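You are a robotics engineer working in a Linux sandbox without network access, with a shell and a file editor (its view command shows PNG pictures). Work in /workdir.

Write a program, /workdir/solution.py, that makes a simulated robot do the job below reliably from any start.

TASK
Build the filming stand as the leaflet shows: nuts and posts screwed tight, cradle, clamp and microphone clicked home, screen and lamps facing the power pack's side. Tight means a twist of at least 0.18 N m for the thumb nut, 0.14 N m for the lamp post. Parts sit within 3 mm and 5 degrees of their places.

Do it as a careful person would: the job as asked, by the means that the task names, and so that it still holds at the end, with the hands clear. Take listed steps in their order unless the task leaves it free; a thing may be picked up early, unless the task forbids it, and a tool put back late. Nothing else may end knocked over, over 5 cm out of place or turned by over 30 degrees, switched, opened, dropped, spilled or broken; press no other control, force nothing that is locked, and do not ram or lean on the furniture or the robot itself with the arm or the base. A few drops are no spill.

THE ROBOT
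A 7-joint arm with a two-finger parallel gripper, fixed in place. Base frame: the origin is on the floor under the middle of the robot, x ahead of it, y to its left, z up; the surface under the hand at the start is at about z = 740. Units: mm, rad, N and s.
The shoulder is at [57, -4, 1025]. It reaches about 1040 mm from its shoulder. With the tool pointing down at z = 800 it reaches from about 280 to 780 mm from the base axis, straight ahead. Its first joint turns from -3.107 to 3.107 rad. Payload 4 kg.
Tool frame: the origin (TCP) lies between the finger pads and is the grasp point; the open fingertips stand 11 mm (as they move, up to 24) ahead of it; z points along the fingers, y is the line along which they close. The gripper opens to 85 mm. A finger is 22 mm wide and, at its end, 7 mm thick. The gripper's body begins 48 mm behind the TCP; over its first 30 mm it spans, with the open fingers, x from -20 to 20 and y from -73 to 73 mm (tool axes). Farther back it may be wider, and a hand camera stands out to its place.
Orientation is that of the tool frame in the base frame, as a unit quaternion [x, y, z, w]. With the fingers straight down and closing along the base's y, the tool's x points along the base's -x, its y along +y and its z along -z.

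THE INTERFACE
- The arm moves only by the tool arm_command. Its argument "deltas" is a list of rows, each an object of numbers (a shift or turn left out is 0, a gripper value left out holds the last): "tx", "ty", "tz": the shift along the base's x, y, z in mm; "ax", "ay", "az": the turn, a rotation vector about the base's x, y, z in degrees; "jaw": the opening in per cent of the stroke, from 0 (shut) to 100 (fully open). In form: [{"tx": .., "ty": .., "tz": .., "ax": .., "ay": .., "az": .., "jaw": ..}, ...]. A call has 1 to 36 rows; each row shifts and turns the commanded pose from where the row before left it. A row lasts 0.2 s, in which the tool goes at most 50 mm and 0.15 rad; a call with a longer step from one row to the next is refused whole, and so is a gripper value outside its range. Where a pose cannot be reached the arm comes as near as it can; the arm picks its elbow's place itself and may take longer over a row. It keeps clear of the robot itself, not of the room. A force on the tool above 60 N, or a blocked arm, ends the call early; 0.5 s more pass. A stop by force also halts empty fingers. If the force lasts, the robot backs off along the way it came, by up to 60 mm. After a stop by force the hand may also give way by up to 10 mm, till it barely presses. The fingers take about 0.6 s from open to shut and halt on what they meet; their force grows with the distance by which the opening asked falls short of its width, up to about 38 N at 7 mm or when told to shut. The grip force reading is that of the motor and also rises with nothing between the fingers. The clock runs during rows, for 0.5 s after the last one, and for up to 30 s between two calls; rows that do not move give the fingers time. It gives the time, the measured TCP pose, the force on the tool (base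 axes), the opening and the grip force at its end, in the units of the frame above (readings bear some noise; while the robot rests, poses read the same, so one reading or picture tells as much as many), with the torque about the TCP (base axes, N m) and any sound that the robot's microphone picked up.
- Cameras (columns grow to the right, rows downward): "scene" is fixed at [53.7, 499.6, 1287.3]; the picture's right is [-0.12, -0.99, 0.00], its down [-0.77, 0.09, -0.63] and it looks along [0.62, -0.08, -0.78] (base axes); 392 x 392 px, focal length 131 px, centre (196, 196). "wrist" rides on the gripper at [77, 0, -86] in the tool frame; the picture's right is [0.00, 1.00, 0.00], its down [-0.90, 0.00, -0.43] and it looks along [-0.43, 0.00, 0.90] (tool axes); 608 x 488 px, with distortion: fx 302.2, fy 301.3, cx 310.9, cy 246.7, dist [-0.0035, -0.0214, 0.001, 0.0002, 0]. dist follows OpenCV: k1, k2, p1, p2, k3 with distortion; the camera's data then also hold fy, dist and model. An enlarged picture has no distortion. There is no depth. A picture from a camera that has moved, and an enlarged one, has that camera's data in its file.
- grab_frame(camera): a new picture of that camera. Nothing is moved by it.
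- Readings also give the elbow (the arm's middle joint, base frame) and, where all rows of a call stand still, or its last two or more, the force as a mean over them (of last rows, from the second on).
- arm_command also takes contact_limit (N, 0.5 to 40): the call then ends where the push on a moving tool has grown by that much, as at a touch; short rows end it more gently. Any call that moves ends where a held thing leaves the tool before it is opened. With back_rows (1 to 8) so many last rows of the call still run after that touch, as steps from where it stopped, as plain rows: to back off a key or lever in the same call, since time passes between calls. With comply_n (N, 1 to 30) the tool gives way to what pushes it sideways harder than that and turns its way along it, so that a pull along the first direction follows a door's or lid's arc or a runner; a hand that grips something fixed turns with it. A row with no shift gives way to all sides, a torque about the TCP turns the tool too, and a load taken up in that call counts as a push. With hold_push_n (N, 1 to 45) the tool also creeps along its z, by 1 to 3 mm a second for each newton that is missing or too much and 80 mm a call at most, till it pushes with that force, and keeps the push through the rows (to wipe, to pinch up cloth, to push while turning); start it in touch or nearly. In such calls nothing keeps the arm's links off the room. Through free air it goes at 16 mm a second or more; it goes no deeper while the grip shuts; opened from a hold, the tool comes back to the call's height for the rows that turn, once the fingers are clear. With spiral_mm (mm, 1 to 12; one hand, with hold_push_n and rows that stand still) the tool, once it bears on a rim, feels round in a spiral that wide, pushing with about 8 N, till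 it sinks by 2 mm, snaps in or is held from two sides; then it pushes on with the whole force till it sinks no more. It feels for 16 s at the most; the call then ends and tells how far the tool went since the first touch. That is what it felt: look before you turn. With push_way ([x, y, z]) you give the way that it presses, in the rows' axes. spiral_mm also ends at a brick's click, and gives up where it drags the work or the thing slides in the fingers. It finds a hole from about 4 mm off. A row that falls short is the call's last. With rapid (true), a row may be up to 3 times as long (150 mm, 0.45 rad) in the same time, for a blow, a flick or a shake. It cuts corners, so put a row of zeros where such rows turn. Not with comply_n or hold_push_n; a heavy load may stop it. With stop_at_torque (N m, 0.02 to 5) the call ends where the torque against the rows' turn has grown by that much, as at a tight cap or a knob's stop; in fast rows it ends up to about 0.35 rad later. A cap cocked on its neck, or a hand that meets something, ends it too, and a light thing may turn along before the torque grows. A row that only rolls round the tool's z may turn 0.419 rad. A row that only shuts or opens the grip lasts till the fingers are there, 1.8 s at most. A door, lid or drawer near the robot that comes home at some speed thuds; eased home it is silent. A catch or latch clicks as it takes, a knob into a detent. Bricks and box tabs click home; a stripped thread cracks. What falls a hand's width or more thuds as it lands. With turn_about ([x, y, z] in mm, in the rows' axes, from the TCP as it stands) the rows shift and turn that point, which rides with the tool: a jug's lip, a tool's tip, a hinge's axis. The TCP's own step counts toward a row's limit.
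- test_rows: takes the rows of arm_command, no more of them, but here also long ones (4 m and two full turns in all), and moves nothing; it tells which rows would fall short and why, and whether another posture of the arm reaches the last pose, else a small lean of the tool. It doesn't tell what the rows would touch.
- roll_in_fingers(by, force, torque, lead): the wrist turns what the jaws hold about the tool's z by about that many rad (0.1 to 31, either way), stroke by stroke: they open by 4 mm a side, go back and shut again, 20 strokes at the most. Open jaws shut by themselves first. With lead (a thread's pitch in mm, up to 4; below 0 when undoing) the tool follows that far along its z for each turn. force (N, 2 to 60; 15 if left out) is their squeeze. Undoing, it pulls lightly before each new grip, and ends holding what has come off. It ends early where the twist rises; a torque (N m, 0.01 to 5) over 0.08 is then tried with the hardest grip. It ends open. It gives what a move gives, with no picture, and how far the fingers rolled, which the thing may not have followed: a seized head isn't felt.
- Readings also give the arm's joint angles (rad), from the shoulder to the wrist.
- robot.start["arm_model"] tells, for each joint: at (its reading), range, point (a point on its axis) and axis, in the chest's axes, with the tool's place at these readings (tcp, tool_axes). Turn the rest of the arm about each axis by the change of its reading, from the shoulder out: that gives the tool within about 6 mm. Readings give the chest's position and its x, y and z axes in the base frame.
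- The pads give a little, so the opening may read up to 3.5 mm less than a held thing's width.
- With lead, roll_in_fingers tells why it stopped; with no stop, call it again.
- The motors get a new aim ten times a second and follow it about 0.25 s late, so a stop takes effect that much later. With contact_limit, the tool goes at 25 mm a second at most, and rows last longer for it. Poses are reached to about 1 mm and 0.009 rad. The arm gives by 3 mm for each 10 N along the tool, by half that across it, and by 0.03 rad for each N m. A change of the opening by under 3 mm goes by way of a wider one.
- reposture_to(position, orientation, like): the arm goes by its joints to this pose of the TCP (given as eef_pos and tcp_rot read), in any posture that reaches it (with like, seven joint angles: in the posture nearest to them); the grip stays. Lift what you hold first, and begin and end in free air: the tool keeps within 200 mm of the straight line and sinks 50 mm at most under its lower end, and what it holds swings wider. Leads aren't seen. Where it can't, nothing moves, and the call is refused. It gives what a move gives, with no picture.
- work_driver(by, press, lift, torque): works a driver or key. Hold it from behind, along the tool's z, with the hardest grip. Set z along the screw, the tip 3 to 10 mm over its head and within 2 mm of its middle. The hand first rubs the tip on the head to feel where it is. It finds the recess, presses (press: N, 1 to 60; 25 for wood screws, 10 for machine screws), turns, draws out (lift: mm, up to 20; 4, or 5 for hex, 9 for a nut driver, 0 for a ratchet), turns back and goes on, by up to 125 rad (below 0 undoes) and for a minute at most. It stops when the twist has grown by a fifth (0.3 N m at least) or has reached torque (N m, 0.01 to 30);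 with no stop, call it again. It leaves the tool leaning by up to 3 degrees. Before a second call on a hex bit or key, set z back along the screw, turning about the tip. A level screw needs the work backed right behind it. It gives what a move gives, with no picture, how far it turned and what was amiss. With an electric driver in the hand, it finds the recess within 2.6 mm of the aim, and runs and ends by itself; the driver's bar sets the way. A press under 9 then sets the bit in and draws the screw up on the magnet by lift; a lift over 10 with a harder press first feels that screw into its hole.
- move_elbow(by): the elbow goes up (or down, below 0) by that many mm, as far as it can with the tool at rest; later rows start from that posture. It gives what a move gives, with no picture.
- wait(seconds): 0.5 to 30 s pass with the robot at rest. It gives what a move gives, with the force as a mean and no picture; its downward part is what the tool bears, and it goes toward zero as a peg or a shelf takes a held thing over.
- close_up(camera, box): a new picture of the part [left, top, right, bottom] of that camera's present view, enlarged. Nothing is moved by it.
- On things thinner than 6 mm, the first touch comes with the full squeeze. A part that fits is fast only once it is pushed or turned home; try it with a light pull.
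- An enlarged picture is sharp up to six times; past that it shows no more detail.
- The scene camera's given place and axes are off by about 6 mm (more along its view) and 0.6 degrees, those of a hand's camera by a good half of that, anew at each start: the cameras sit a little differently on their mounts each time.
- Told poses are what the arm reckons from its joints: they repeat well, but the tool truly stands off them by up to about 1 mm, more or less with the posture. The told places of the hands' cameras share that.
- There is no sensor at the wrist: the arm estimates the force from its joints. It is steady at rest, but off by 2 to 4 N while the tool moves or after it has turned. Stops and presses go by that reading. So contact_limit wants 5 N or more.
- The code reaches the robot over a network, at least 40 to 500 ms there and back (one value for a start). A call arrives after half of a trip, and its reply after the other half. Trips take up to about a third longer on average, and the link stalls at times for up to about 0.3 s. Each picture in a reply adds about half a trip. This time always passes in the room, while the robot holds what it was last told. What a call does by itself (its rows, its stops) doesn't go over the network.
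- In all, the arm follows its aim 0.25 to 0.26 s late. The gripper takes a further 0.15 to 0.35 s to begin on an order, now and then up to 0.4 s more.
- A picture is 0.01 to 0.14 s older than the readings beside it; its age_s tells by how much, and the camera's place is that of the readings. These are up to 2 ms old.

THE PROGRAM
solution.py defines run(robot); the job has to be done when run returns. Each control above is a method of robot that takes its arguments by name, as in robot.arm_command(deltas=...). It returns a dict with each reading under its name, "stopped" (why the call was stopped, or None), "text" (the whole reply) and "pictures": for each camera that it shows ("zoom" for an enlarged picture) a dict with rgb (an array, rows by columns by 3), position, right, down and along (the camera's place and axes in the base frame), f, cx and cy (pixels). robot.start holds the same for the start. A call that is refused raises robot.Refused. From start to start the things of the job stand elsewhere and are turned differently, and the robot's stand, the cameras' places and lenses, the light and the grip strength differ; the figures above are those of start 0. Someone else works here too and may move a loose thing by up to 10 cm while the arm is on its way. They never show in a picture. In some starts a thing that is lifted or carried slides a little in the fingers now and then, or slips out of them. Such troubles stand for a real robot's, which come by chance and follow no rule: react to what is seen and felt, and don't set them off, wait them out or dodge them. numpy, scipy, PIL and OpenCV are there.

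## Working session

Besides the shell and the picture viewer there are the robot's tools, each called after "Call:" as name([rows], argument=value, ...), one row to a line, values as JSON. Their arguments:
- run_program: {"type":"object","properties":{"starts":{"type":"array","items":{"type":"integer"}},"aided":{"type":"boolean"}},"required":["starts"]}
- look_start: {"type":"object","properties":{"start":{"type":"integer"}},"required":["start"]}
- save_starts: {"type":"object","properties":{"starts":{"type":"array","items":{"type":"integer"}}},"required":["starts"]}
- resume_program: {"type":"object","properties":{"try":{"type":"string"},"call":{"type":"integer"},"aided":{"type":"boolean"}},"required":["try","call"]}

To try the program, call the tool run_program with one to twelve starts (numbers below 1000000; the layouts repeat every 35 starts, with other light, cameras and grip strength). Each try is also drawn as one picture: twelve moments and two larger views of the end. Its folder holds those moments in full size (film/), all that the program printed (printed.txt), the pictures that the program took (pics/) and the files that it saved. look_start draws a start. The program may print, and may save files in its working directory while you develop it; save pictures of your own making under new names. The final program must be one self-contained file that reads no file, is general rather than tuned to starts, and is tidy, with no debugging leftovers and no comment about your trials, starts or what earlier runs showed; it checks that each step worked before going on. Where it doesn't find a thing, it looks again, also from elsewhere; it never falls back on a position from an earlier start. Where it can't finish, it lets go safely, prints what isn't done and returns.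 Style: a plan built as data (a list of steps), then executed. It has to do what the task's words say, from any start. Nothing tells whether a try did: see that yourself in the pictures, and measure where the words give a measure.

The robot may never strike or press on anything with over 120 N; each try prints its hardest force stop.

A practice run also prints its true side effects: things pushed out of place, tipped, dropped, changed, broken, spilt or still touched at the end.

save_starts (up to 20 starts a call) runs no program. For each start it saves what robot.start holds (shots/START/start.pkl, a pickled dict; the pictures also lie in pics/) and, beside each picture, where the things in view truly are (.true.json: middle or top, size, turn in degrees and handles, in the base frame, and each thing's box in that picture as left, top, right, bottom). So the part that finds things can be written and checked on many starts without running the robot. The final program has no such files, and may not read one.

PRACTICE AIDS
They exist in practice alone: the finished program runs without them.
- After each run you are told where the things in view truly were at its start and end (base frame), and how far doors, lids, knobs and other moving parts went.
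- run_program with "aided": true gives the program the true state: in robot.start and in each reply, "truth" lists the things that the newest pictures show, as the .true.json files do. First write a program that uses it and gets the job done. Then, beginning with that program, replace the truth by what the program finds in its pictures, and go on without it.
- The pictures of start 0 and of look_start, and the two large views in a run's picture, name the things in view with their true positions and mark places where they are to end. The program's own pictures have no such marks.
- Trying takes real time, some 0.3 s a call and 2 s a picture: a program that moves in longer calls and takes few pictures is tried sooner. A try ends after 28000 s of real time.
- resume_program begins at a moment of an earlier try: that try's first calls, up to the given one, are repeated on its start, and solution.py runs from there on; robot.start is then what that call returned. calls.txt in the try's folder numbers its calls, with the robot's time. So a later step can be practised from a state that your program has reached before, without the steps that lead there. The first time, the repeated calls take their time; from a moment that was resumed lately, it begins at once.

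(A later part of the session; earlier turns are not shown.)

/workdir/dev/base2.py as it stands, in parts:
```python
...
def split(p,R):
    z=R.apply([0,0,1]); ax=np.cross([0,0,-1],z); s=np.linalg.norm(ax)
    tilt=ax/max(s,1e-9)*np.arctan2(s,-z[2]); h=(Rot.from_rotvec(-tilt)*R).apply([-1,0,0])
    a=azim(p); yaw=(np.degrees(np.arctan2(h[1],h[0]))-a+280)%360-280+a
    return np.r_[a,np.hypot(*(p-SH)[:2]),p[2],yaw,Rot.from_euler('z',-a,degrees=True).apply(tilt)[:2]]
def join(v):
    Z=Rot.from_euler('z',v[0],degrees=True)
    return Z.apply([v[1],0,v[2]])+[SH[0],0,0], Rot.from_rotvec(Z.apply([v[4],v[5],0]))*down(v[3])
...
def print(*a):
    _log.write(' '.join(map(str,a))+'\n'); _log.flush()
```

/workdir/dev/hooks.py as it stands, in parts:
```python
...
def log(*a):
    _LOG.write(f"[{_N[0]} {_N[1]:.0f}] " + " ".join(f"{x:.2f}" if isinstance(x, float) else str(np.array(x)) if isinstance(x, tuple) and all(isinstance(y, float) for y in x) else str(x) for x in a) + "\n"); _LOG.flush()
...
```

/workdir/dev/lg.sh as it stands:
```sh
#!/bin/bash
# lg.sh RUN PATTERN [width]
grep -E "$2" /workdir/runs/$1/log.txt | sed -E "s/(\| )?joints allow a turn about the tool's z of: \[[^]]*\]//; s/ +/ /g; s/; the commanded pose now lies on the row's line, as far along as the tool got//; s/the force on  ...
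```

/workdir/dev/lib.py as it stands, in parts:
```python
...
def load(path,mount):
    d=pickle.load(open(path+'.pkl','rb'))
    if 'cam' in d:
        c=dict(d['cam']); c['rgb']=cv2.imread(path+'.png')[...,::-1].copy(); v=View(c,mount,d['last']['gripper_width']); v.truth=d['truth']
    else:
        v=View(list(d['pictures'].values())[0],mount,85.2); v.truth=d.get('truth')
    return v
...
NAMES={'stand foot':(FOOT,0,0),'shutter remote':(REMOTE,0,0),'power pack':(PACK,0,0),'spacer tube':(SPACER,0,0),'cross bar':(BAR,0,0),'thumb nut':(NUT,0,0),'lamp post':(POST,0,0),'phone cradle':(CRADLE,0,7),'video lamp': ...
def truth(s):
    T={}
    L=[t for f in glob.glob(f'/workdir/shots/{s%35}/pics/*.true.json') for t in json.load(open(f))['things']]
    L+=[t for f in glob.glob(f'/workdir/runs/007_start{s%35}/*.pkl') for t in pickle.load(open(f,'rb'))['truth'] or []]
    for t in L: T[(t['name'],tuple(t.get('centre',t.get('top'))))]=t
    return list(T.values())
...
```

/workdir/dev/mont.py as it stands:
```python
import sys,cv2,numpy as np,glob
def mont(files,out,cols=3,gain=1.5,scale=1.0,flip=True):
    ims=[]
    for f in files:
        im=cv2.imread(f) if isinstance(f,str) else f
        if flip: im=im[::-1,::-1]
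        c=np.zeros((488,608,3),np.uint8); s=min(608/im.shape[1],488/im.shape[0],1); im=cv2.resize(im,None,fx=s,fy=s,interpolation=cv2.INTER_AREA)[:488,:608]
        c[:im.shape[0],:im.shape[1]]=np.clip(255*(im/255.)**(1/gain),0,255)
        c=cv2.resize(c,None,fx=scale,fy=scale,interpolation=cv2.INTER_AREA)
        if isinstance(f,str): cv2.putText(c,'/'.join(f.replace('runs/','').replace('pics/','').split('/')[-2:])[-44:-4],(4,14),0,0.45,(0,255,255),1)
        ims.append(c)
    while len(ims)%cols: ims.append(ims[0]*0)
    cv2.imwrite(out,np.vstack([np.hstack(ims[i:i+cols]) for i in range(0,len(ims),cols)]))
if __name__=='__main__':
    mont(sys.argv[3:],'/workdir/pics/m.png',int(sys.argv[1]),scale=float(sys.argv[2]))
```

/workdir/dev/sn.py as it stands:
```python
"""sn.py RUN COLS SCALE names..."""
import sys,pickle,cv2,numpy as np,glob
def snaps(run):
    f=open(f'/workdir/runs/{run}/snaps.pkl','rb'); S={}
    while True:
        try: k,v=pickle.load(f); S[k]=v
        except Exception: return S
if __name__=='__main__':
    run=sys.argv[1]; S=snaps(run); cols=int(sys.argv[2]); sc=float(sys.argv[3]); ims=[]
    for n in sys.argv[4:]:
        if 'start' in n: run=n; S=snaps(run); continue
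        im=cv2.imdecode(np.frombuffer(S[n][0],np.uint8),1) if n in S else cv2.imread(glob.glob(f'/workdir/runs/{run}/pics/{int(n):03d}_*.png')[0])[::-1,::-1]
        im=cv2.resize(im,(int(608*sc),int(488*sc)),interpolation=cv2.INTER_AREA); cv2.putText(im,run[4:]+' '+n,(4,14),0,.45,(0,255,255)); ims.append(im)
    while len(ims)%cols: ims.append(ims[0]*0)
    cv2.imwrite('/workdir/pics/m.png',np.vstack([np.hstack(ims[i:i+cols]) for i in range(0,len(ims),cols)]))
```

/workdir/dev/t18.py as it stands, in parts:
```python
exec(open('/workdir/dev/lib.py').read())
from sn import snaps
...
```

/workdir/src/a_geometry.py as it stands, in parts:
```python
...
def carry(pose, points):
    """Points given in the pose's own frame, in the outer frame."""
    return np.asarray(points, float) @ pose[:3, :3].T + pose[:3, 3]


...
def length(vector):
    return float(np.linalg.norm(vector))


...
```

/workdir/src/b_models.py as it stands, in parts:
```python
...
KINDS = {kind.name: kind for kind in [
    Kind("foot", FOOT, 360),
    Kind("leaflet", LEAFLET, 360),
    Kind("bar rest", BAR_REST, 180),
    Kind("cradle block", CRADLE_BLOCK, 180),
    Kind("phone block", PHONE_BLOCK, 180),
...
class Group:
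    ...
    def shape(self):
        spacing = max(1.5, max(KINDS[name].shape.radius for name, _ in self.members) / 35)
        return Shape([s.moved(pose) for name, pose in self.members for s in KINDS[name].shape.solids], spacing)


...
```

View /workdir/runs/013_start1/film.png

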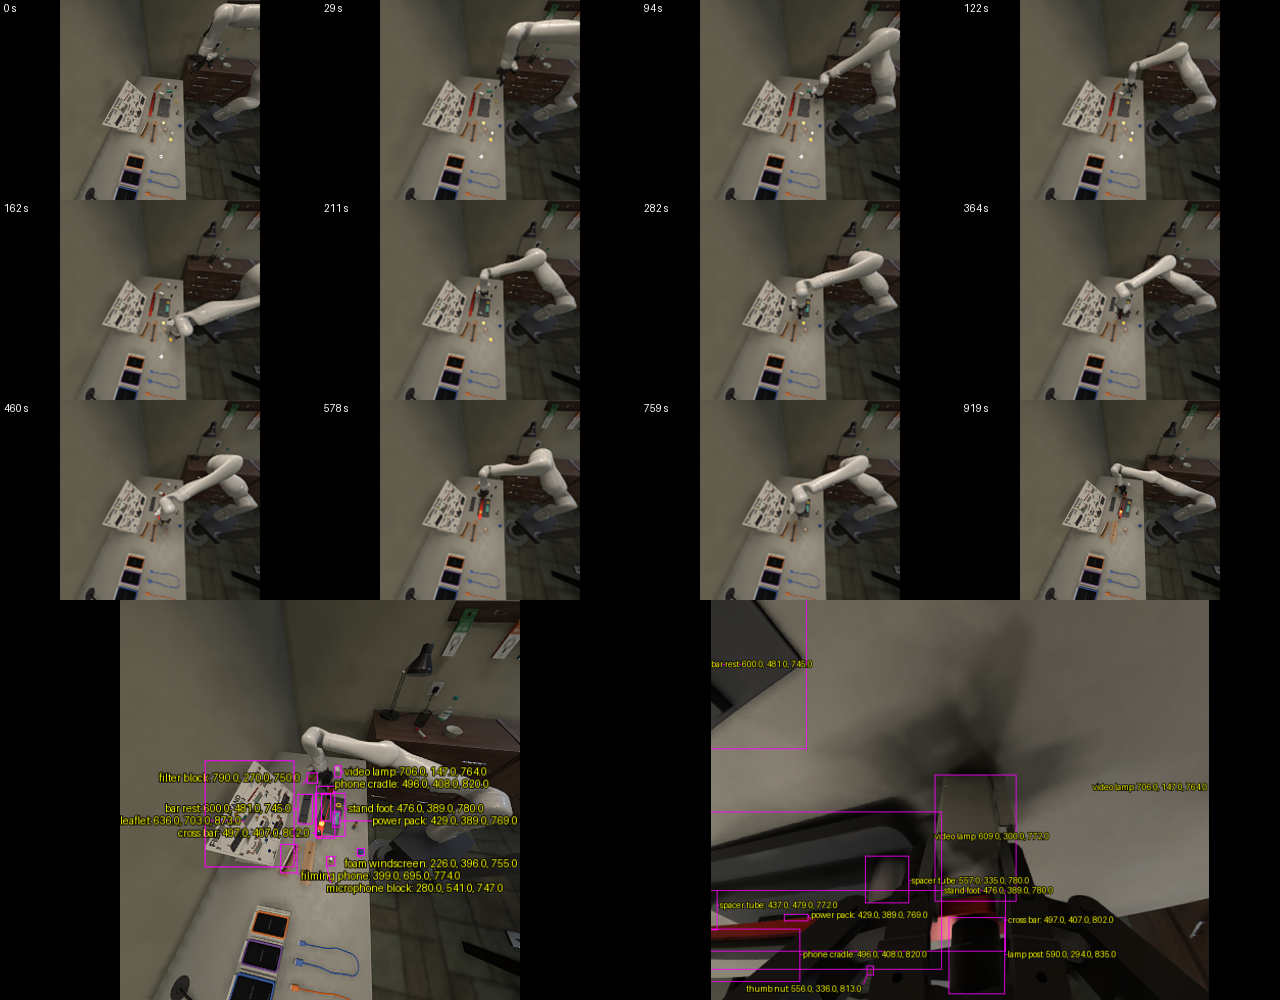

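```bash
cd /workdir && dev/lg.sh 013_start1 "." 190 | sed -n '/STEP left lamp$/,$p' | head -22; dev/lg.sh 013_start3 "." 190 | sed -n '/^.16[89] /,/^.198 /p' | cut -c1-170; python3 dev/sn.py 013_start1 3 0.7 v307a $(grep -E "^.31[345] .*measure lamp" runs/013_start1/log.txt | grep -oE "v[0-9]+a")
```

```text
[305 875] STEP left lamp
[306 879] travel [641.5 319.6 933.5 128.8 180. ] height 75 rows 7 None 
[307 879] picture: pose off by [-0.36 0.2 -0.53 0.14 -0.15 -0.07]
[307 879] measure filter 1 [-0.72 0.28 0. -0. 0. -0.14] 0.66 [0.7 0.74] v307a
[307 879] measure lamp 1 [-0. 0. 0. -0. -0. -0.44] 0.46 [0.8 0.73] v307b
[308 886] travel [641.5 319.6 888.5 -71.2 180. ] height 75 rows 28 None 
[309 886] picture: pose off by [ 0.5 0.5 0.75 0.33 -0.14 0.05]
[310 893] travel [641.5 319.6 888.5 108.8 180. ] height 75 rows 26 None 
[311 893] picture: pose off by [ 0.52 0.35 -0.08 0.21 -0.23 0.26]
[311 893] measure lamp 3 [ 0.26 -0.08 -0.04 -0.26 -0.21 0.12] 0.54 [0.79 0.88] v311a
[311 893] front lamp [0.56, 0.38] [640.6 322.6 739.5 21.9 0.3]
[311 893] grasp cost 22.68 ((0, 0, 36), 26.4, 46.4, array([ 29.05, 666.58, -235.46, -187.11, 1.24, 9.92]))
[312 899] travel [649.5 326.4 830.9 21.9 170. ] height 125 rows 15 None 
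[313 899] picture: pose off by [-1.45 -0.42 0.81 0.12 -0.05 -0.36]
[313 899] measure lamp 1 [-0.4 -0.2 0. 0. -0. 0.38] 0.55 [0.72 0.97] v313a
[313 899] measure lamp 4 [ 0.29 0.14 0.15 0. 0. -0.1 ] 0.55 [0.72 0.97] v313b
[315 903] picture: pose off by [ 0.8 -0.02 0.25 0.13 -0.1 -0.1 ]
[315 903] measure lamp 5 [ 0.02 -0.01 -0.08 0. 0. -0.03] 0.53 [0.72 0.96] v315a
[316 906] shut [-0.93 -0.19 0.6 -0.06 -0.19 -0.08] F[3.2, 0.1, 0.5] T[0.12, 0.51, -0.17] w26.1 g35.9  
[317 908] lifted it fell short F[2.6, -0.5, -13.7] T[0.08, -0.42, 0.05] w26.1 g36.1 
[317 908] TROUBLE the lamp is caught
[318 910] NOTE arm_command stopped in row 5: the arm was blocked; 
[168 433] shut [-0.59 0.44 0.48 0.1 -0.06 -0.17] F[-0.7, 0.0, 2.0] T[-0.02, -0.31, -0.03] w26.1 g26.7  
[169 435] lifted None F[0.8, 0.3, -2.5] T[0.0, 0.17, -0.03] w26.1 g26.9 
[170 438] NOTE arm_command stopped in row 7: the held thing left the tool; 
[170 438] travel [427.2 421.6 868.2 60.1 179.9] height 75 rows 12 stopped in row 7: the held thing left the tool;  F[3.2, -0.4, -0.9] T[-0.02, 0.46, -0.19] w0.0 g21.6 | s
[170 438] TROUBLE the thumb nut has slipped out
[172 444] travel [ 271.9 507.3 1029.5 127.3 180. ] height 75 rows 6 it fell short F[1.4, 0.2, -2.8] T[-0.11, 0.35, -0.02] w85.1 g0.0 
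[172 444] TROUBLE the arm stopped on its way (it fell short)
[174 448] travel [ 10.1 618. 1038.4 94.6 175. ] height 75 rows 9 None 
[175 448] picture: pose off by [ 0.48 -0.26 -0.24 0.15 -0.09 0.27]
[176 452] travel [ 178. 474.6 1039.5 76. 180. ] height 75 rows 8 None 
[177 452] picture: pose off by [-0.1 -0.31 -0.01 -0.25 0.04 0.11]
[178 455] travel [ 347.9 305.1 1039.5 46.7 180. ] height 75 rows 8 None 
[179 455] picture: pose off by [-0.21 0.2 -0.07 0.04 0.23 -0.08]
[180 458] travel [ 517.8 135.6 1039.5 16.5 180. ] height 75 rows 8 None 
[181 458] picture: pose off by [ 0.23 -0.1 0.02 -0.16 -0.08 0.13]
[182 461] travel [ 654.8 296.4 1035. 26.5 170. ] height 75 rows 7 None 
[183 461] picture: pose off by [ 0.09 0.75 0.1 0.16 -0.12 -0.04]
[184 465] travel [ 513.3 470.3 1038.4 46.1 175. ] height 75 rows 8 None 
[185 465] picture: pose off by [ 0.08 -0.17 0.33 0.03 0.03 -0.09]
[186 468] travel [ 339.9 611.3 1035. 65.4 170. ] height 75 rows 8 None 
[187 468] picture: pose off by [ 0.77 -0.43 0.47 0.08 -0.09 0.01]
[188 471] travel [ 175.5 726.8 1021.5 81. 160. ] height 75 rows 7 None 
[189 471] picture: pose off by [-0.55 -0.34 0.35 -0.18 0.02 -0.01]
[189 471] found thumb nut 0.71 [173.2 524.3 739.5 -42.7 0. ]
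[190 476] travel [173.2 524.3 917. 77.8 180. ] height 75 rows 8 None 
[191 476] picture: pose off by [ 0.12 0.19 -0.43 -0.01 0.02 -0.04]
[191 476] measure lamp post 1 [ 0.22 -0.23 -0. -0. 0. 4.59] 0.79 [0.91 0.44] v191a
[191 476] measure microphone 1 [ 0.12 -0.25 -0. -0. 0. 0. ] 0.85 [0.87 1. ] v191b
[191 476] measure thumb nut 1 [ 0.35 -0.04 -0. -0. 0. 2.65] 0.81 [0.87 1. ] v191c
[191 476] grasp cost 0.39 ((0, 0, 10), 27, 47, array([ 77.78, 536.44, -257.27, -192.81, 0. , 0. ]))
[192 480] travel [173.5 524.3 809.7 65. 180. ] height 75 rows 5 None 
[193 480] picture: pose off by [-0.47 0.36 0.71 0.01 -0.07 -0.21]
[193 480] measure thumb nut 1 [-0.29 0.22 -0. 0. -0. 1.26] 0.90 [0.93 1. ] v193a
[193 480] measure thumb nut 2 [-0.03 -0.28 -0.53 0. -0. 0.49] 0.86 [0.92 1. ] v193b
[195 484] picture: pose off by [-0.53 0.59 -0. -0.12 -0.08 0.1 ]
[195 484] measure thumb nut 3 [-0.03 0.06 0.11 0. -0. -0.23] 0.87 [0.9 1. ] v195a
[196 487] shut [-0.45 0.27 -0.24 -0.1 -0.06 0.35] F[0.0, 0.8, -1.5] T[0.0, 0.04, -0.04] w26.1 g26.6  
[197 489] lifted None F[-0.4, 0.2, -0.6] T[0.01, -0.1, -0.03] w26.1 g27.0 
[198 492] travel [427.1 421.5 867.5 60.1 179.9] height 75 rows 11 None 
```

```bash
cd /workdir && cat > dev/st.py <<'E'
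"""st.py RUNGLOB : per step, figures of all runs"""
import sys,glob,re,collections
import numpy as np
D=collections.defaultdict(lambda:collections.defaultdict(list))
def nums(s): return [float(x) for x in re.findall(r'-?\d+\.\d*',s)]
for f in sorted(x for g in sys.argv[1:] for x in glob.glob(f'/workdir/runs/{g}/log.txt')):
    for blk in open(f).read().split('STEP ')[1:]:
        k=blk.split('\n')[0].replace('left ','').replace('right ','')
        for l in blk.split('\n'):
            if ' lowered ' in l: v=nums(l); D[k]['lat'].append(np.hypot(*v[:2])); D[k]['h'].append(v[2])
            if ' check ' in l: v=nums(l); D[k]['score'].append(v[0]); D[k]['miss'].append(np.hypot(*v[1:3])); D[k]['yaw'].append(abs(v[6]))
            if ' hold  ' in l: v=nums(l); D[k]['kept'].append(v[6]); D[k]['gain'].append(v[7]-v[6])
            if ' rolled 8' in l: D[k]['rolled'].append(nums(l.split('rolled:')[1])[0])
            if f'measure {k} 1' in l: D[k]['meas'].append(nums(l)[6])
for k,d in D.items(): print(k.ljust(10),' '.join(f'{n} {min(v):.2f}/{np.median(v):.2f}/{max(v):.2f}'.replace('0.','.') if n not in('lat','miss','yaw','gain') else f'{n} {np.median(v):.2f}/{max(v):.2f}'.replace('0.','.') for n,v in sorted(d.items())))
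E
python3 dev/st.py '013*'; dev/lg.sh 013_start19 "." 150 | sed -n '/^.16[5-9] /,/^.179 /p' | grep -v picture; for r in 1 3 19 32; do grep -h found runs/013_start$r/log.txt | awk '{for(i=1;i<=NF;i++) if($i ~ /^0\.[0-9]+$/){printf "%s %s, ", $(i-1),$i; break}}'; grep -h "scan for" runs/013_start$r/log.txt | sed -E 's/ +/ /g' | cut -c1-200; done
```

```text
remote     gain .01/.07 h -.01/.37/.50 kept .84/.90/.92 lat .25/.45 meas .76/.90/.92 miss .43/.49 score .88/.90/.90 yaw .00/.00
power pack gain .01/.03 h -.21/-.01/.19 kept .83/.88/.89 lat .44/.66 meas .72/.85/.90 miss .27/.81 score .86/.90/.90 yaw .12/.30
spacer     gain .01/.05 h -1.13/-.32/.44 kept .71/.78/.83 lat .16/.71 meas .55/.78/.87 miss .52/1.05 score .55/.68/.78 yaw .00/.00
cross bar  gain .02/.03 h -.39/-.17/.08 kept .73/.79/.82 lat .43/.58 meas .77/.81/.85 miss .49/.56 score .80/.81/.83 yaw .03/.28
thumb nut  gain .02/.06 h 6.42/7.50/14.94 kept .80/.86/.92 lat .40/2.31 meas .00/.80/.90 miss .44/.78 rolled 1.26/2.44/3.25 score .52/.58/.64 yaw 1.64/2.25
lamp post  gain .02/.05 h .70/2.52/3.78 kept .73/.81/.88 lat .41/1.17 meas .70/.88/.92 miss .29/1.70 rolled 1.66/1.68/1.71 score .87/.89/.90 yaw .18/.88
cradle     gain .01/.05 h .36/.45/.61 kept .53/.61/.70 lat .22/.54 meas .70/.76/.79 miss .12/.30 score .70/.73/.75 yaw .15/.39
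lamp       gain .02/.07 h -.53/.18/.69 kept .68/.75/.88 lat .40/.92 meas .34/.56/.79 miss .43/.70 score .34/.40/.50 yaw .21/.57
filter     gain .01/.10 h -.33/.20/.82 kept .67/.82/.87 lat .50/1.24 meas .57/.79/.92 miss .72/1.39 score .67/.87/.92 yaw .28/.57
phone      gain .07/.09 h -1.38/-1.10/.03 kept .68/.81/.84 lat .26/.39 meas .71/.81/.87 miss 1.07/2.04 score .81/.84/.85 yaw .28/.41
clamp      gain .04/.07 h -1.14/.08/2.06 kept .77/.79/.85 lat .34/.39 meas .54/.76/.91 miss .39/.63 score .54/.75/.76 yaw .14/.33
microphone gain .01/.02 h .46/.49/.59 kept .83/.84/.85 lat .69/.78 meas .73/.81/.89 miss .23/.24 score .81/.88/.89 yaw .00/.00
windscreen gain .02/.04 h -.39/-.32/-.30 kept .67/.70/.75 lat .88/1.07 meas .59/.66/.75 miss .34/.53 score .66/.69/.75 yaw .00/.00
[165 369] travel [526.2 439.5 809.6 33.3 180. ] height 75 rows 6 None 
[166 369] measure thumb nut 1 [-3.18 2.22 0. 0. -0. -3.4 ] 0.89 [0.93 1. ] v166a
[166 369] measure thumb nut 2 [-0.1 -0.07 -0.2 -0. -0. -0.22] 0.51 [0.93 1. ] v166b
[168 372] measure thumb nut 3 [-0.03 -0.01 -0.05 -0. -0. -0.19] 0.34 [0.04 1. ] v168a
[169 375] shut [-0.68 -0.22 -0.02 -0.25 0.05 0.34] F[0.7, -1.7, 1.5] T[0.13, 0.1, -0.03] w0.0 g22.9  
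[170 376] TROUBLE the fingers missed the thumb nut
[172 379] travel [522.9 441.7 916.6 23.7 180. ] height 75 rows 4 None 
[173 379] measure phone 1 [ 0.78 -3.13 0. 0. 0. -0.9 ] 0.62 [0.65 0.74] v173a
[173 379] measure thumb nut 1 [-0.37 -0.12 0. 0. -0. -0.27] 0.00 [0. 1.] v173b
[173 379] measure windscreen 1 [-0.1 -0.25 -0. -0. 0. -0. ] 0.65 [0.75 1. ] v173c
[173 379] GONE thumb nut
[174 383] travel [ 522.9 441.7 1029.4 103.7 180. ] height 75 rows 13 None 
[176 387] travel [ 522.9 441.7 1029.4 -16.3 180. ] height 75 rows 18 None 
[177 387] found thumb nut 0.74 [ 456.3 487.6 739.4 -102.6 0. ]
[178 389] travel [456.3 487.6 916.9 -9.1 180. ] height 75 rows 6 None 
foot 0.66, pack 0.89, post 0.84, post 0.80, spacer 0.80, remote 0.80, block 0.80, spacer 0.79, block 0.79, block 0.78, nut 0.78, leaflet 0.74, nut 0.73, block 0.71, bar 0.71, lamp 0.70, lamp 0.69, windscreen 0.65, clamp 0.62, [26 46] scan for cradle [(0.68, array([323.6, 644.6, 758.7, -42.4, 0. ])), (0.53, array([323.9, 645.7, 751.7, -42.3, 0. ])), (0.53, array([324.2, 645.3, 751.7, -42.4, 0. ])), (0.48, array([324.1, 647.
foot 0.69, pack 0.86, block 0.83, post 0.82, spacer 0.81, post 0.78, nut 0.77, leaflet 0.76, block 0.74, spacer 0.73, block 0.72, block 0.70, nut 0.68, bar 0.67, lamp 0.64, lamp 0.64, windscreen 0.64, remote 0.63, clamp 0.59, nut 0.71, [26 47] scan for cradle [(0.72, array([185. , 724.1, 751.6, -41.5, 0. ])), (0.47, array([184.3, 723.4, 758.6, -41.9, 0. ])), (0.45, array([186.4, 721.1, 758.6, -41.5, 0. ])), (0.34, array([181.8, 720.
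foot 0.82, pack 0.88, bar 0.84, remote 0.83, post 0.82, spacer 0.79, spacer 0.78, block 0.77, post 0.76, block 0.76, lamp 0.76, block 0.75, block 0.72, nut 0.72, nut 0.71, lamp 0.68, clamp 0.68, windscreen 0.64, leaflet 0.63, nut 0.74, [27 41] scan for cradle [(0.7, array([523.4, 279.1, 751.5, -85.3, 0. ])), (0.39, array([523.8, 279.1, 758.5, -85.3, 0. ])), (0.36, array([519.8, 276.5, 758.5, -85.1, 0. ])), (0.34, array([519.6, 278.6
foot 0.79, pack 0.84, block 0.81, bar 0.79, nut 0.79, spacer 0.78, spacer 0.78, block 0.77, block 0.75, post 0.75, post 0.75, block 0.75, nut 0.74, leaflet 0.70, clamp 0.70, lamp 0.69, windscreen 0.67, lamp 0.66, remote 0.74, [26 38] scan for cradle [(0.71, array([328.4, 548.3, 751.6, -46.4, 0. ])), (0.45, array([328.6, 547.8, 758.6, -46.5, 0. ])), (0.37, array([327. , 544.7, 758.6, -47. , 0. ]))]
```

```bash
cd /workdir && export OMP_NUM_THREADS=1 OPENBLAS_NUM_THREADS=1; cat > dev/t20.py <<'E'
exec(open('/workdir/dev/lib.py').read())
import re
from sn import snaps
def truths(run):
    f=open(f'runs/{run}/truth.pkl','rb'); T={}
    while True:
        try: k,v=pickle.load(f); T[k]=v
        except Exception: return T
KN={v[0]:k for k,v in NAMES.items()}
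if __name__=='__main__':
  for run in sys.argv[1:]:
    S=snaps(run); T=truths(run)
    for l in open(f'runs/{run}/log.txt'):
        if 'SLID' in l:
            n=l.split()[-1]; c=int(n[1:-1]); k=KINDS[S[n][4][0]]; mid=carry(S[n][1],k.shape.middle)
            t=min([t for t in T[c] if t['name']==KN[k.shape]],key=lambda t:length(t['centre']-mid),default=None)
            print(re.sub(' +',' ',l.strip()),k.name, t and (t['centre']-mid)@S[n][3][:3,:3])
  print(t)
E
python3 dev/t20.py 013_start3 013_start19; dev/lg.sh 013_start3 "hold|lowered" 120 | grep -A2 SLID;  python3 dev/sn.py 013_start3 3 0.7 v249a v360a 013_start19 v88a
```

```text
[249 656] hold SLID [-1.86 -0.09 5.74 0.05 -1.01 -0.02] 0.40 0.74 v249a lamp post [ 0.94 -0.85 -2.14]
[360 983] hold SLID [-0.63 -0.05 4.19 0.02 0.66 -0.01] 0.24 0.76 v360a lamp [ 0.03  0.55 -1.15]
[88 168] hold SLID [-1.28 -0. 0.62 0. 0.63 -0. ] 0.61 0.76 v88a spacer [ 1.28  0.77 -1.23]
{'name': 'spacer tube', 'centre': [499.0, -55.0, 858.0], 'size': [22.0, 22.0, 35.0], 'yaw': -157.0, 'tilt': 0, 'foot_top_z': [841.0, 876.0]}
[249 656] hold SLID [-1.86 -0.09 5.74 0.05 -1.01 -0.02] 0.40 0.74 v249a
[251 659] hold [ 0.21 -0.06 -0.2 0.04 0.04 -0. ] 0.80 0.80 v251a
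[253 664] lowered False [ 0.16 -1.16 1.82 -0.32 0.22 -0.49] F[-1.0, -4.2, 3.4] T[-0.02, -0.18, 0.03] w22.1 g26.9 
--
[360 983] hold SLID [-0.63 -0.05 4.19 0.02 0.66 -0.01] 0.24 0.76 v360a
[362 986] hold [ 0.01 -0.01 -0.1 0. -0.05 0.01] 0.77 0.78 v362a
[364 992] lowered True [ 0.25 0.37 -0.53 0.39 0.07 -0.16] F[0.1, 0.5, 0.8] T[0.03, 0.06, -0.06] w56.1 g26.9 | stopped in
```

View /workdir/pics/m.png

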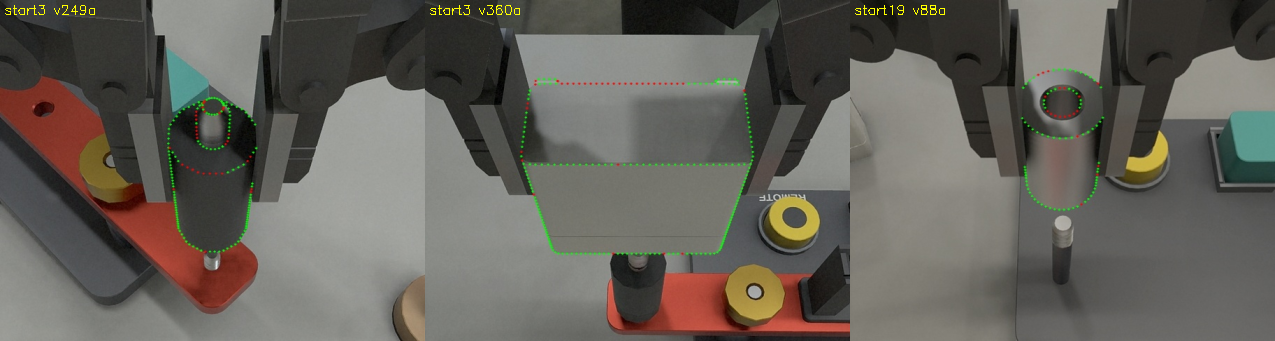

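```bash
cd /workdir && ls && wc -l src/*.py dev/*.py && cat src/a_geometry.py src/b_models.py
```

```text
dev
ls_truth.py
pics
runs
shots
solution.py
src
start0
   205 src/a_geometry.py
   154 src/b_models.py
   315 src/c_vision.py
   167 src/d_arm.py
   175 src/e_scene.py
   477 src/f_builder.py
    39 src/g_plan.py
    34 dev/base.py
    52 dev/base2.py
    18 dev/build.py
    54 dev/hooks.py
    70 dev/lib.py
    15 dev/mont.py
    50 dev/par.py
    15 dev/sn.py
    16 dev/spread.py
    15 dev/st.py
     9 dev/t1.py
    22 dev/t10.py
     7 dev/t11.py
    22 dev/t12.py
    18 dev/t13.py
    21 dev/t14.py
     9 dev/t15.py
    22 dev/t16.py
    11 dev/t17.py
     6 dev/t18.py
    37 dev/t19.py
    23 dev/t2.py
    18 dev/t20.py
    15 dev/t3.py
    22 dev/t4.py
    13 dev/t5.py
    14 dev/t6.py
     7 dev/t7.py
    25 dev/t8.py
    23 dev/t9.py
    41 dev/x_screw.py
    23 dev/x_screw2.py
  2279 total
"""Builds the filming stand of the leaflet with a one-armed robot and its wrist camera.

Every thing is known as a small solid model. Its pose is found by laying the model's
outline on the edges in the pictures. PLAN lists the leaflet's steps; run() works it off.
Lengths are in mm and angles in degrees; a pose is a 4 x 4 matrix.
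"""
from contextlib import suppress
from dataclasses import dataclass
from functools import cached_property

import cv2
import numpy as np
from scipy.spatial import ConvexHull
from scipy.spatial.transform import Rotation


# ---------------------------------------------------------------- poses

UP = np.array([0.0, 0.0, 1.0])


def shift(x=0.0, y=0.0, z=0.0):
    pose = np.eye(4)
    pose[:3, 3] = x, y, z
    return pose


def turn(x=0.0, y=0.0, z=0.0):
    """The pose that turns by this rotation vector."""
    pose = np.eye(4)
    pose[:3, :3] = cv2.Rodrigues(np.radians([x, y, z]).astype(float))[0]
    return pose


def inverse(pose):
    back = np.eye(4)
    back[:3, :3] = pose[:3, :3].T
    back[:3, 3] = -pose[:3, 3] @ pose[:3, :3]
    return back


def carry(pose, points):
    """Points given in the pose's own frame, in the outer frame."""
    return np.asarray(points, float) @ pose[:3, :3].T + pose[:3, 3]


def rotation_vector(pose):
    return Rotation.from_matrix(pose[:3, :3]).as_rotvec(degrees=True)


def difference(pose, origin):
    """Shift and rotation vector, in the outer axes, that lead from origin to pose."""
    return np.r_[pose[:3, 3] - origin[:3, 3], rotation_vector(pose @ inverse(origin))]


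def heading(vector):
    return float(np.degrees(np.arctan2(vector[1], vector[0])))


def wrapped(angle, period=360.0):
    return (angle + period / 2) % period - period / 2


def angle_between(a, b):
    return float(np.degrees(np.arctan2(np.linalg.norm(np.cross(a, b)), np.dot(a, b))))


def turn_onto(a, b):
    """The least turn that brings the direction a onto b."""
    axis = np.cross(a, b)
    return turn(*(axis / length(axis) if length(axis) > 1e-9 else np.array([1.0, 0, 0])) * angle_between(a, b))


def length(vector):
    return float(np.linalg.norm(vector))


def thinned(rows, count):
    """At most count of the rows, evenly spread."""
    return rows if len(rows) <= count else rows[((np.arange(count) + 0.5) * len(rows) / count).astype(int)]


# ---------------------------------------------------------------- solid models

class Solid:
    """A convex piece of a thing. A mark (a hole or a print) is a flat piece on a surface."""

    def __init__(self, corners, colour=None, mark=False, drawn=True):
        self.corners = np.asarray(corners, float)
        self.colour, self.mark, self.drawn = colour, mark, drawn
        hull = ConvexHull(self.corners)
        self.planes = hull.equations[np.unique(hull.equations.round(4), axis=0, return_index=True)[1]]
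        self.triangles = self.corners[hull.simplices]
        self.normals = hull.equations[:, :3]
        self.edges = [(*self.corners[np.delete(hull.simplices[i], k)], self.normals[i], self.normals[j])
                      for i, neighbours in enumerate(hull.neighbors) for k, j in enumerate(neighbours)
                      if drawn and j > i and self.normals[i] @ self.normals[j] < 0.9999]

    def moved(self, pose):
        return Solid(carry(pose, self.corners), self.colour, self.mark, self.drawn)

    def hides(self, points, eye):
        """Which of the points lie behind or within this piece, seen from the eye."""
        height = points @ self.planes[:, :3].T + self.planes[:, 3] + 0.03
        rise = (eye - points) @ self.planes[:, :3].T
        crossing = -height / np.where(np.abs(rise) < 1e-9, 1e-9, rise)
        enters = np.where(rise <= -1e-9, crossing, 0).max(axis=1)
        leaves = np.where(rise > -1e-9, crossing, 1).min(axis=1)
        return np.maximum(enters, 0) < leaves


class Shape:
    """A thing's pieces, with sample points on their edges and on their faces."""

    def __init__(self, solids, spacing):
        self.solids = solids
        corners = np.vstack([s.corners for s in solids])
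        self.corners = corners[ConvexHull(corners).vertices]
        self.low, self.high = corners.min(axis=0), corners.max(axis=0)
        self.middle = (self.low + self.high) / 2
        self.radius = np.linalg.norm(corners - self.middle, axis=1).max()
        self._sample_edges(spacing)
        self._sample_faces()
        self.skin = np.vstack([corners, self.points, self.spots])

    def _sample_edges(self, spacing):
        rows = []
        for solid in self.solids:
            for a, b, one, other in solid.edges:
                span = length(b - a)
                if span < 0.3 or (solid.mark and max(one[2], other[2]) < 0.9):
                    continue
                count = max(1, round(span / spacing))
                rows += [np.r_[a + (b - a) * (i + 0.5) / count, (b - a) / count, one, other] for i in range(count)]
        self.points, self.strokes, self.one_side, self.other_side = np.split(np.array(rows), 4, axis=1)
        self.sharp = (self.one_side * self.other_side).sum(axis=1) < 0.8

    def _sample_faces(self, count=500):
        solids = [s for s in self.solids if s.colour] or self.solids
        triangles = np.vstack([s.triangles for s in solids])
        areas = np.linalg.norm(np.cross(triangles[:, 1] - triangles[:, 0], triangles[:, 2] - triangles[:, 0]), axis=1)
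        chosen = np.searchsorted(np.cumsum(areas) / areas.sum(), (np.arange(count) + 0.5) / count)
        shares = np.random.default_rng(0).dirichlet([1, 1, 1], count)
        self.spots = (triangles[chosen] * shares[:, :, None]).sum(axis=1)
        self.spot_normals = np.vstack([s.normals for s in solids])[chosen]
        self.spot_colours = np.array([s.colour for s in solids for _ in s.normals])[chosen]

    def hides(self, points, eye):
        hidden = np.zeros(len(points), bool)
        for solid in self.solids:
            hidden[~hidden] = solid.hides(points[~hidden], eye)
        return hidden

    def outline(self, eye):
        """Points and strokes of the edges that are seen from the eye."""
        sight = eye - self.points
        one = (sight * self.one_side).sum(axis=1) > 0
        other = (sight * self.other_side).sum(axis=1) > 0
        drawn = np.flatnonzero((one != other) | (one & self.sharp))
        drawn = drawn[~self.hides(self.points[drawn], eye)]
        return self.points[drawn], self.strokes[drawn]

    def surface(self, eye):
        """Points and colours of the faces that are seen from the eye."""
        facing = np.flatnonzero(((eye - self.spots) * self.spot_normals).sum(axis=1) > 0)
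        facing = facing[~self.hides(self.spots[facing], eye)]
        return self.spots[facing], self.spot_colours[facing]

    def distance(self, points):
        """About how far the points are from the thing; never more than they truly are."""
        return np.min([(points @ s.planes[:, :3].T + s.planes[:, 3]).max(axis=1)
                       for s in self.solids if not s.mark], axis=0)


def box(xs, ys, zs, colour=None):
    return Solid([(x, y, z) for x in xs for y in ys for z in zs], colour)


def slab(long, wide, corner, zs, colour=None):
    """A box about the z axis with rounded upright edges."""
    arc = np.radians(np.linspace(0, 90, 5))
    return Solid([(sx * (long / 2 - corner * (1 - np.cos(a))), sy * (wide / 2 - corner * (1 - np.sin(a))), z)
                  for sx in (-1, 1) for sy in (-1, 1) for a in arc for z in zs], colour)


def lathe(profile, colour=None, at=(0.0, 0.0), sides=24, mark=False):
    """An upright round piece with this list of (radius, height)."""
    angles = np.arange(sides) * 2 * np.pi / sides
    return Solid([(at[0] + r * np.cos(a), at[1] + r * np.sin(a), z) for r, z in profile for a in angles], colour, mark)


def disc(radius, z, colour=None, at=(0.0, 0.0), sides=24):
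    return lathe([(radius, z - 0.1), (radius, z + 0.1)], colour, at, sides, mark=True)


def lid(long, wide, z, colour):
    return Solid(box((-long / 2, long / 2), (-wide / 2, wide / 2), (z - 0.1, z + 0.1)).corners, colour, drawn=False)


def mirrored(solids, axis=0):
    """The pieces together with their mirror images."""
    flip = np.eye(4)
    flip[axis, axis] = -1
    return list(solids) + [s.moved(flip) for s in solids]



# ---------------------------------------------------------------- the things
# A thing's origin lies in the middle of the face that it finally rests on; its front is at -y.

FOOT = Shape([slab(229.8, 129.8, 12, (0, 14), "plain"),
              *mirrored([lathe([(3.8, 14), (3.8, 70.7), (2.8, 71.7)], at=(94, 28))]),
              *[s.moved(shift(-30, -36)) for s in mirrored([*mirrored([box((15, 43.5), (15.7, 18.5), (14, 19.6))], 1),
                                                           box((40.7, 43.5), (-18.5, 18.5), (14, 19.6))])],
              lathe([(18.4, 14), (18.4, 18.8)], at=(55, -36)), disc(15.7, 18.8, at=(55, -36))], 3.0)
REMOTE = Shape([lathe([(14.9, 0), (14.9, 14.8)], "yellow"), disc(7.3, 14.8, "grey")], 1.5)
PACK = Shape([slab(79.8, 29.8, 5, (0, 23.9), "teal")], 2.0)
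SPACER = Shape([lathe([(10.95, 0), (10.95, 34.8)], "grey"), disc(4.6, 34.8, "dark")], 1.5)
BAR = Shape([slab(326, 30, 8, (0, 7.8), "red"),
             *mirrored([lathe([(2.9, 8), (2.9, 16), (2.0, 17)], at=(148, 0)),
                        disc(4.5, 7.8, at=(94, 0)), disc(4.15, 7.8, at=(40, 0))])], 3.0)
NUT = Shape([lathe([(13.9, 5), (13.9, 14.9)], "yellow", sides=12), lathe([(9, 0), (9, 5)], sides=12),
             disc(4.25, 14.9, "dark", sides=12)], 1.5)
POST = Shape([lathe([(11.45, 0), (11.45, 44.6)], "dark", sides=12), lathe([(4, 44.6), (4, 53), (2.45, 55.5)])], 1.5)
CRADLE = Shape([slab(138, 22, 4, (0, 5), "dark"),
                *mirrored([box((61, 65.3), (-8.6, 8.6), (5, 45), "dark"),
                           *mirrored([box((55, 65.3), (4.6, 8.6), (5, 45), "dark")], 1),
                           lathe([(2.7, -7), (3.7, -5.5), (3.7, 0)], at=(40, 0), sides=12)])], 2.0)
LAMP = Shape([slab(56, 26, 3, (0, 47.8), "grey"), lid(55, 25, 47.8, "white"), box((-28, 28), (-19.6, -13), (0, 4)),
              *mirrored([box((25.6, 28), (-17, -13.4), (4, 43)), box((22, 28), (-19.6, -17), (4, 43))])], 1.5)
PHONE = Shape([piece.moved(shift(z=28.4) @ turn(x=90)) for piece in (
    slab(119.8, 56.8, 6.5, (-4, 4), "any"), box((-2.8, 0.8), (-12, 14), (4, 4.1)), box((53.5, 55.1), (-7, 8), (4, 4.1)),
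    *[lathe([(5.4, -4.5), (5.4, -4.4)], at=(x, 15.4)) for x in (-34.2, -48.2)])], 2.0)
FILTER = Shape([box((-24.8, 24.8), (-1.15, 1.15), (0, 43), "wood"),
                box((-10.8, 10.8), (-1.15, 1.15), (42, 58.2), "wood")], 1.5)
CLAMP = Shape([slab(49.8, 17.4, 2, (0, 4.5), "dark"), *mirrored([box((-24, 24), (4.4, 8.7), (-8, 0), "dark")], 1),
               lathe([(7.7, 4.5), (7.7, 15)], "yellow"), disc(5.5, 15, "dark")], 1.5)
MICROPHONE = Shape([lathe([(9.4, 0), (9.4, 22)], "any"), lathe([(8, 22), (8, 36), (5.55, 40)], "grey"),
                    lathe([(2.7, -9), (3.8, -7.5), (3.8, 0)])], 1.5)
WINDSCREEN = Shape([lathe([(14.9, 0), (14.9, 23.8), (7.7, 31.2)], "blue")], 1.5)

BAR_REST = Shape([slab(200, 50, 3, (0, 3), "dark"), *mirrored([box((57, 63), (-25, 25), (3, 11), "dark")])], 3.0)
CRADLE_BLOCK = Shape([slab(175, 50, 4, (0, 12), "wood"), lid(170, 26, 12, "any")], 2.5)
PHONE_BLOCK = Shape([slab(150, 50, 3, (0, 6), "wood"), box((-67.2, 67.2), (-10.2, 10.2), (6, 20), "wood")], 2.5)
FILTER_BLOCK = Shape([slab(160, 50, 3, (0, 6), "wood"), *mirrored([box((11, 73), (-7, 7), (6, 20), "wood")])], 2.5)
PUCK = Shape([lathe([(19.95, 0), (19.95, 13.9)], "wood")], 1.5)
LEAFLET = Shape([box((-210, 210), (0, 297), (0, 1), "printed").moved(shift(z=4) @ turn(x=60.5))], 8.0)

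# A finger, from the middle of its pad's tip, and the rest of the hand, in the tool's frame.
PAD = Shape([box((-11, 11), (0, 1.45), (-36.8, 0)), box((-11, 11), (1.45, 6.5), (-36.8, 0))], 1.5)
LINKS = Shape([box((-7.5, 7.5), (6.6, 13), (-42, -6)), box((-19.5, 19.5), (1.6, 14), (-62, -38)),
               Solid([(x, y, z) for x in (-14, 14) for y, z in ((12, -40), (32, -43), (34, -60), (12, -60))])], 4.0)
FINGER = Shape(PAD.solids + LINKS.solids, 4.0)
PALM = Shape([box((-20, 20), (-72, 72), (-100, -50)), lathe([(38, -100), (46, -140), (46, -330)], sides=12),
              box((62, 98), (-14, 14), (-120, -80)), box((-56, -30), (-17, 17), (-122, -76)),
              box((30, 82), (-46, 46), (-170, -135))], 8.0)


def fingertip(opening):
    """How far the fingertips stand ahead of the TCP; they swing on an arc."""
    return np.sqrt(57.15 ** 2 - (opening / 2 - 5.5) ** 2) - 32.4


def finger_poses(opening):
    return [turn(z=side) @ shift(0, opening / 2, fingertip(opening)) for side in (0, 180)]


@dataclass(eq=False)
class Grip:
    """The fingers close on this point of a part, along one of these headings, their tips depth beyond it."""
    point: tuple
    depth: float
    width: float
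    headings: tuple
    cost: float = 0.0


@dataclass(eq=False)
class Kind:
    """A sort of thing. After a turn by period about its z it is the same again (0: it is round)."""
    name: str
    shape: Shape
    period: float
    grips: tuple = ()
    count: int = 1
    two_faced: bool = False

    @property
    def twins(self):
        return [turn(z=angle) for angle in range(0, 360, self.period or 15)]

    @cached_property
    def stances(self):
        """The poses in which it can rest on the level z = 0."""
        corners, centre = self.shape.corners, self.shape.spots.mean(axis=0)
        planes = ConvexHull(corners).equations
        depths = -(planes[:, :3] @ centre + planes[:, 3])
        sides = [turn(z=90 + angle)[:3, 0] for angle in range(0, max(self.period, 1), 90)]
        found = []
        for way in (-UP, *sides, UP):
            face = np.argmax(planes[:, :3] @ way / depths)
            pose = shift(z=-planes[face, 3]) @ turn_onto(planes[face, :3], -UP)
            placed = carry(pose, corners)
            if min(cv2.minAreaRect(placed[placed[:, 2] < 0.3, :2].astype(np.float32))[1]) > 0.25 * depths[face]:
                found.append(pose)
        return found


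ALL_ROUND, ON_FLATS = tuple(range(0, 360, 15)), tuple(range(15, 360, 30))
LENGTHWISE, CROSSWISE = (0, 180), (90, 270)
KINDS = {kind.name: kind for kind in [
    Kind("foot", FOOT, 360),
    Kind("leaflet", LEAFLET, 360),
    Kind("bar rest", BAR_REST, 180),
    Kind("cradle block", CRADLE_BLOCK, 180),
    Kind("phone block", PHONE_BLOCK, 180),
    Kind("filter block", FILTER_BLOCK, 180),
    Kind("microphone block", PUCK, 0),
    Kind("remote", REMOTE, 0, (Grip((0, 0, 11), 3.5, 30, ALL_ROUND),)),
    Kind("power pack", PACK, 180, (Grip((0, 0, 17), 8, 30, CROSSWISE), Grip((0, 0, 17), 8, 80, LENGTHWISE, 20))),
    Kind("spacer", SPACER, 0, (Grip((0, 0, 25), 10, 22, ALL_ROUND),), 2),
    Kind("cross bar", BAR, 180, (Grip((0, 0, 4), 7, 30, CROSSWISE),)),
    Kind("thumb nut", NUT, 30, (Grip((0, 0, 10), 6, 27, ON_FLATS),), 2),
    Kind("lamp post", POST, 30, (Grip((0, 0, 33), 11, 22.2, ON_FLATS),), 2),
    Kind("cradle", CRADLE, 180, (Grip((0, 0, 2.5), 1.7, 22, CROSSWISE),)),
    Kind("lamp", LAMP, 360, (Grip((0, 0, 36), 10, 56, LENGTHWISE), Grip((0, 0, 36), 10, 26.4, CROSSWISE, 12)), 2, True),
    Kind("phone", PHONE, 360, tuple(Grip((x, 0, 44), 11, 8, CROSSWISE, abs(x) / 2) for x in (0, -24, 24)), 1, True),
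    Kind("filter", FILTER, 180, (Grip((0, 0, 52), 5.5, 2.3, CROSSWISE), Grip((0, 0, 52), 5.5, 21.6, LENGTHWISE, 35)), 2, True),
    Kind("clamp", CLAMP, 180, (Grip((0, 0, 0), 5, 17.4, CROSSWISE), Grip((0, 0, 2), 5, 49.8, LENGTHWISE, 20))),
    Kind("microphone", MICROPHONE, 0, (Grip((0, 0, 14), 8, 18.8, ALL_ROUND),)),
    Kind("windscreen", WINDSCREEN, 0, (Grip((0, 0, 15), 8, 30, ALL_ROUND),)),
]}


@dataclass(eq=False)
class Group:
    """What is looked for as one: things at their poses above a point of the table, turned within a fan of headings."""
    members: tuple
    fan: float
    unseen: tuple = ()

    @cached_property
    def shape(self):
        spacing = max(1.5, max(KINDS[name].shape.radius for name, _ in self.members) / 35)
        return Shape([s.moved(pose) for name, pose in self.members for s in KINDS[name].shape.solids], spacing)


def alone(name):
    return Group(((name, shift(z=-KINDS[name].shape.low[2])),), KINDS[name].period)


GROUPS = {name: alone(name) for name in ("foot", "cradle block", "remote", "power pack", "spacer", "thumb nut",
                                         "lamp post", "lamp", "clamp", "windscreen")} | {
    "leaflet": Group((("leaflet", shift()),), 50),
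    "cross bar": Group((("cross bar", shift(z=11)),), 180, (("bar rest", shift()),)),
    "phone": Group((("phone block", shift()), ("phone", shift(z=6))), 360),
    "filter": Group((("filter block", shift()), ("filter", shift(-42, 0, 6)), ("filter", shift(42, 0, 6))), 180),
    "microphone": Group((("microphone block", shift()), ("microphone", shift(z=14))), 0),
}
```

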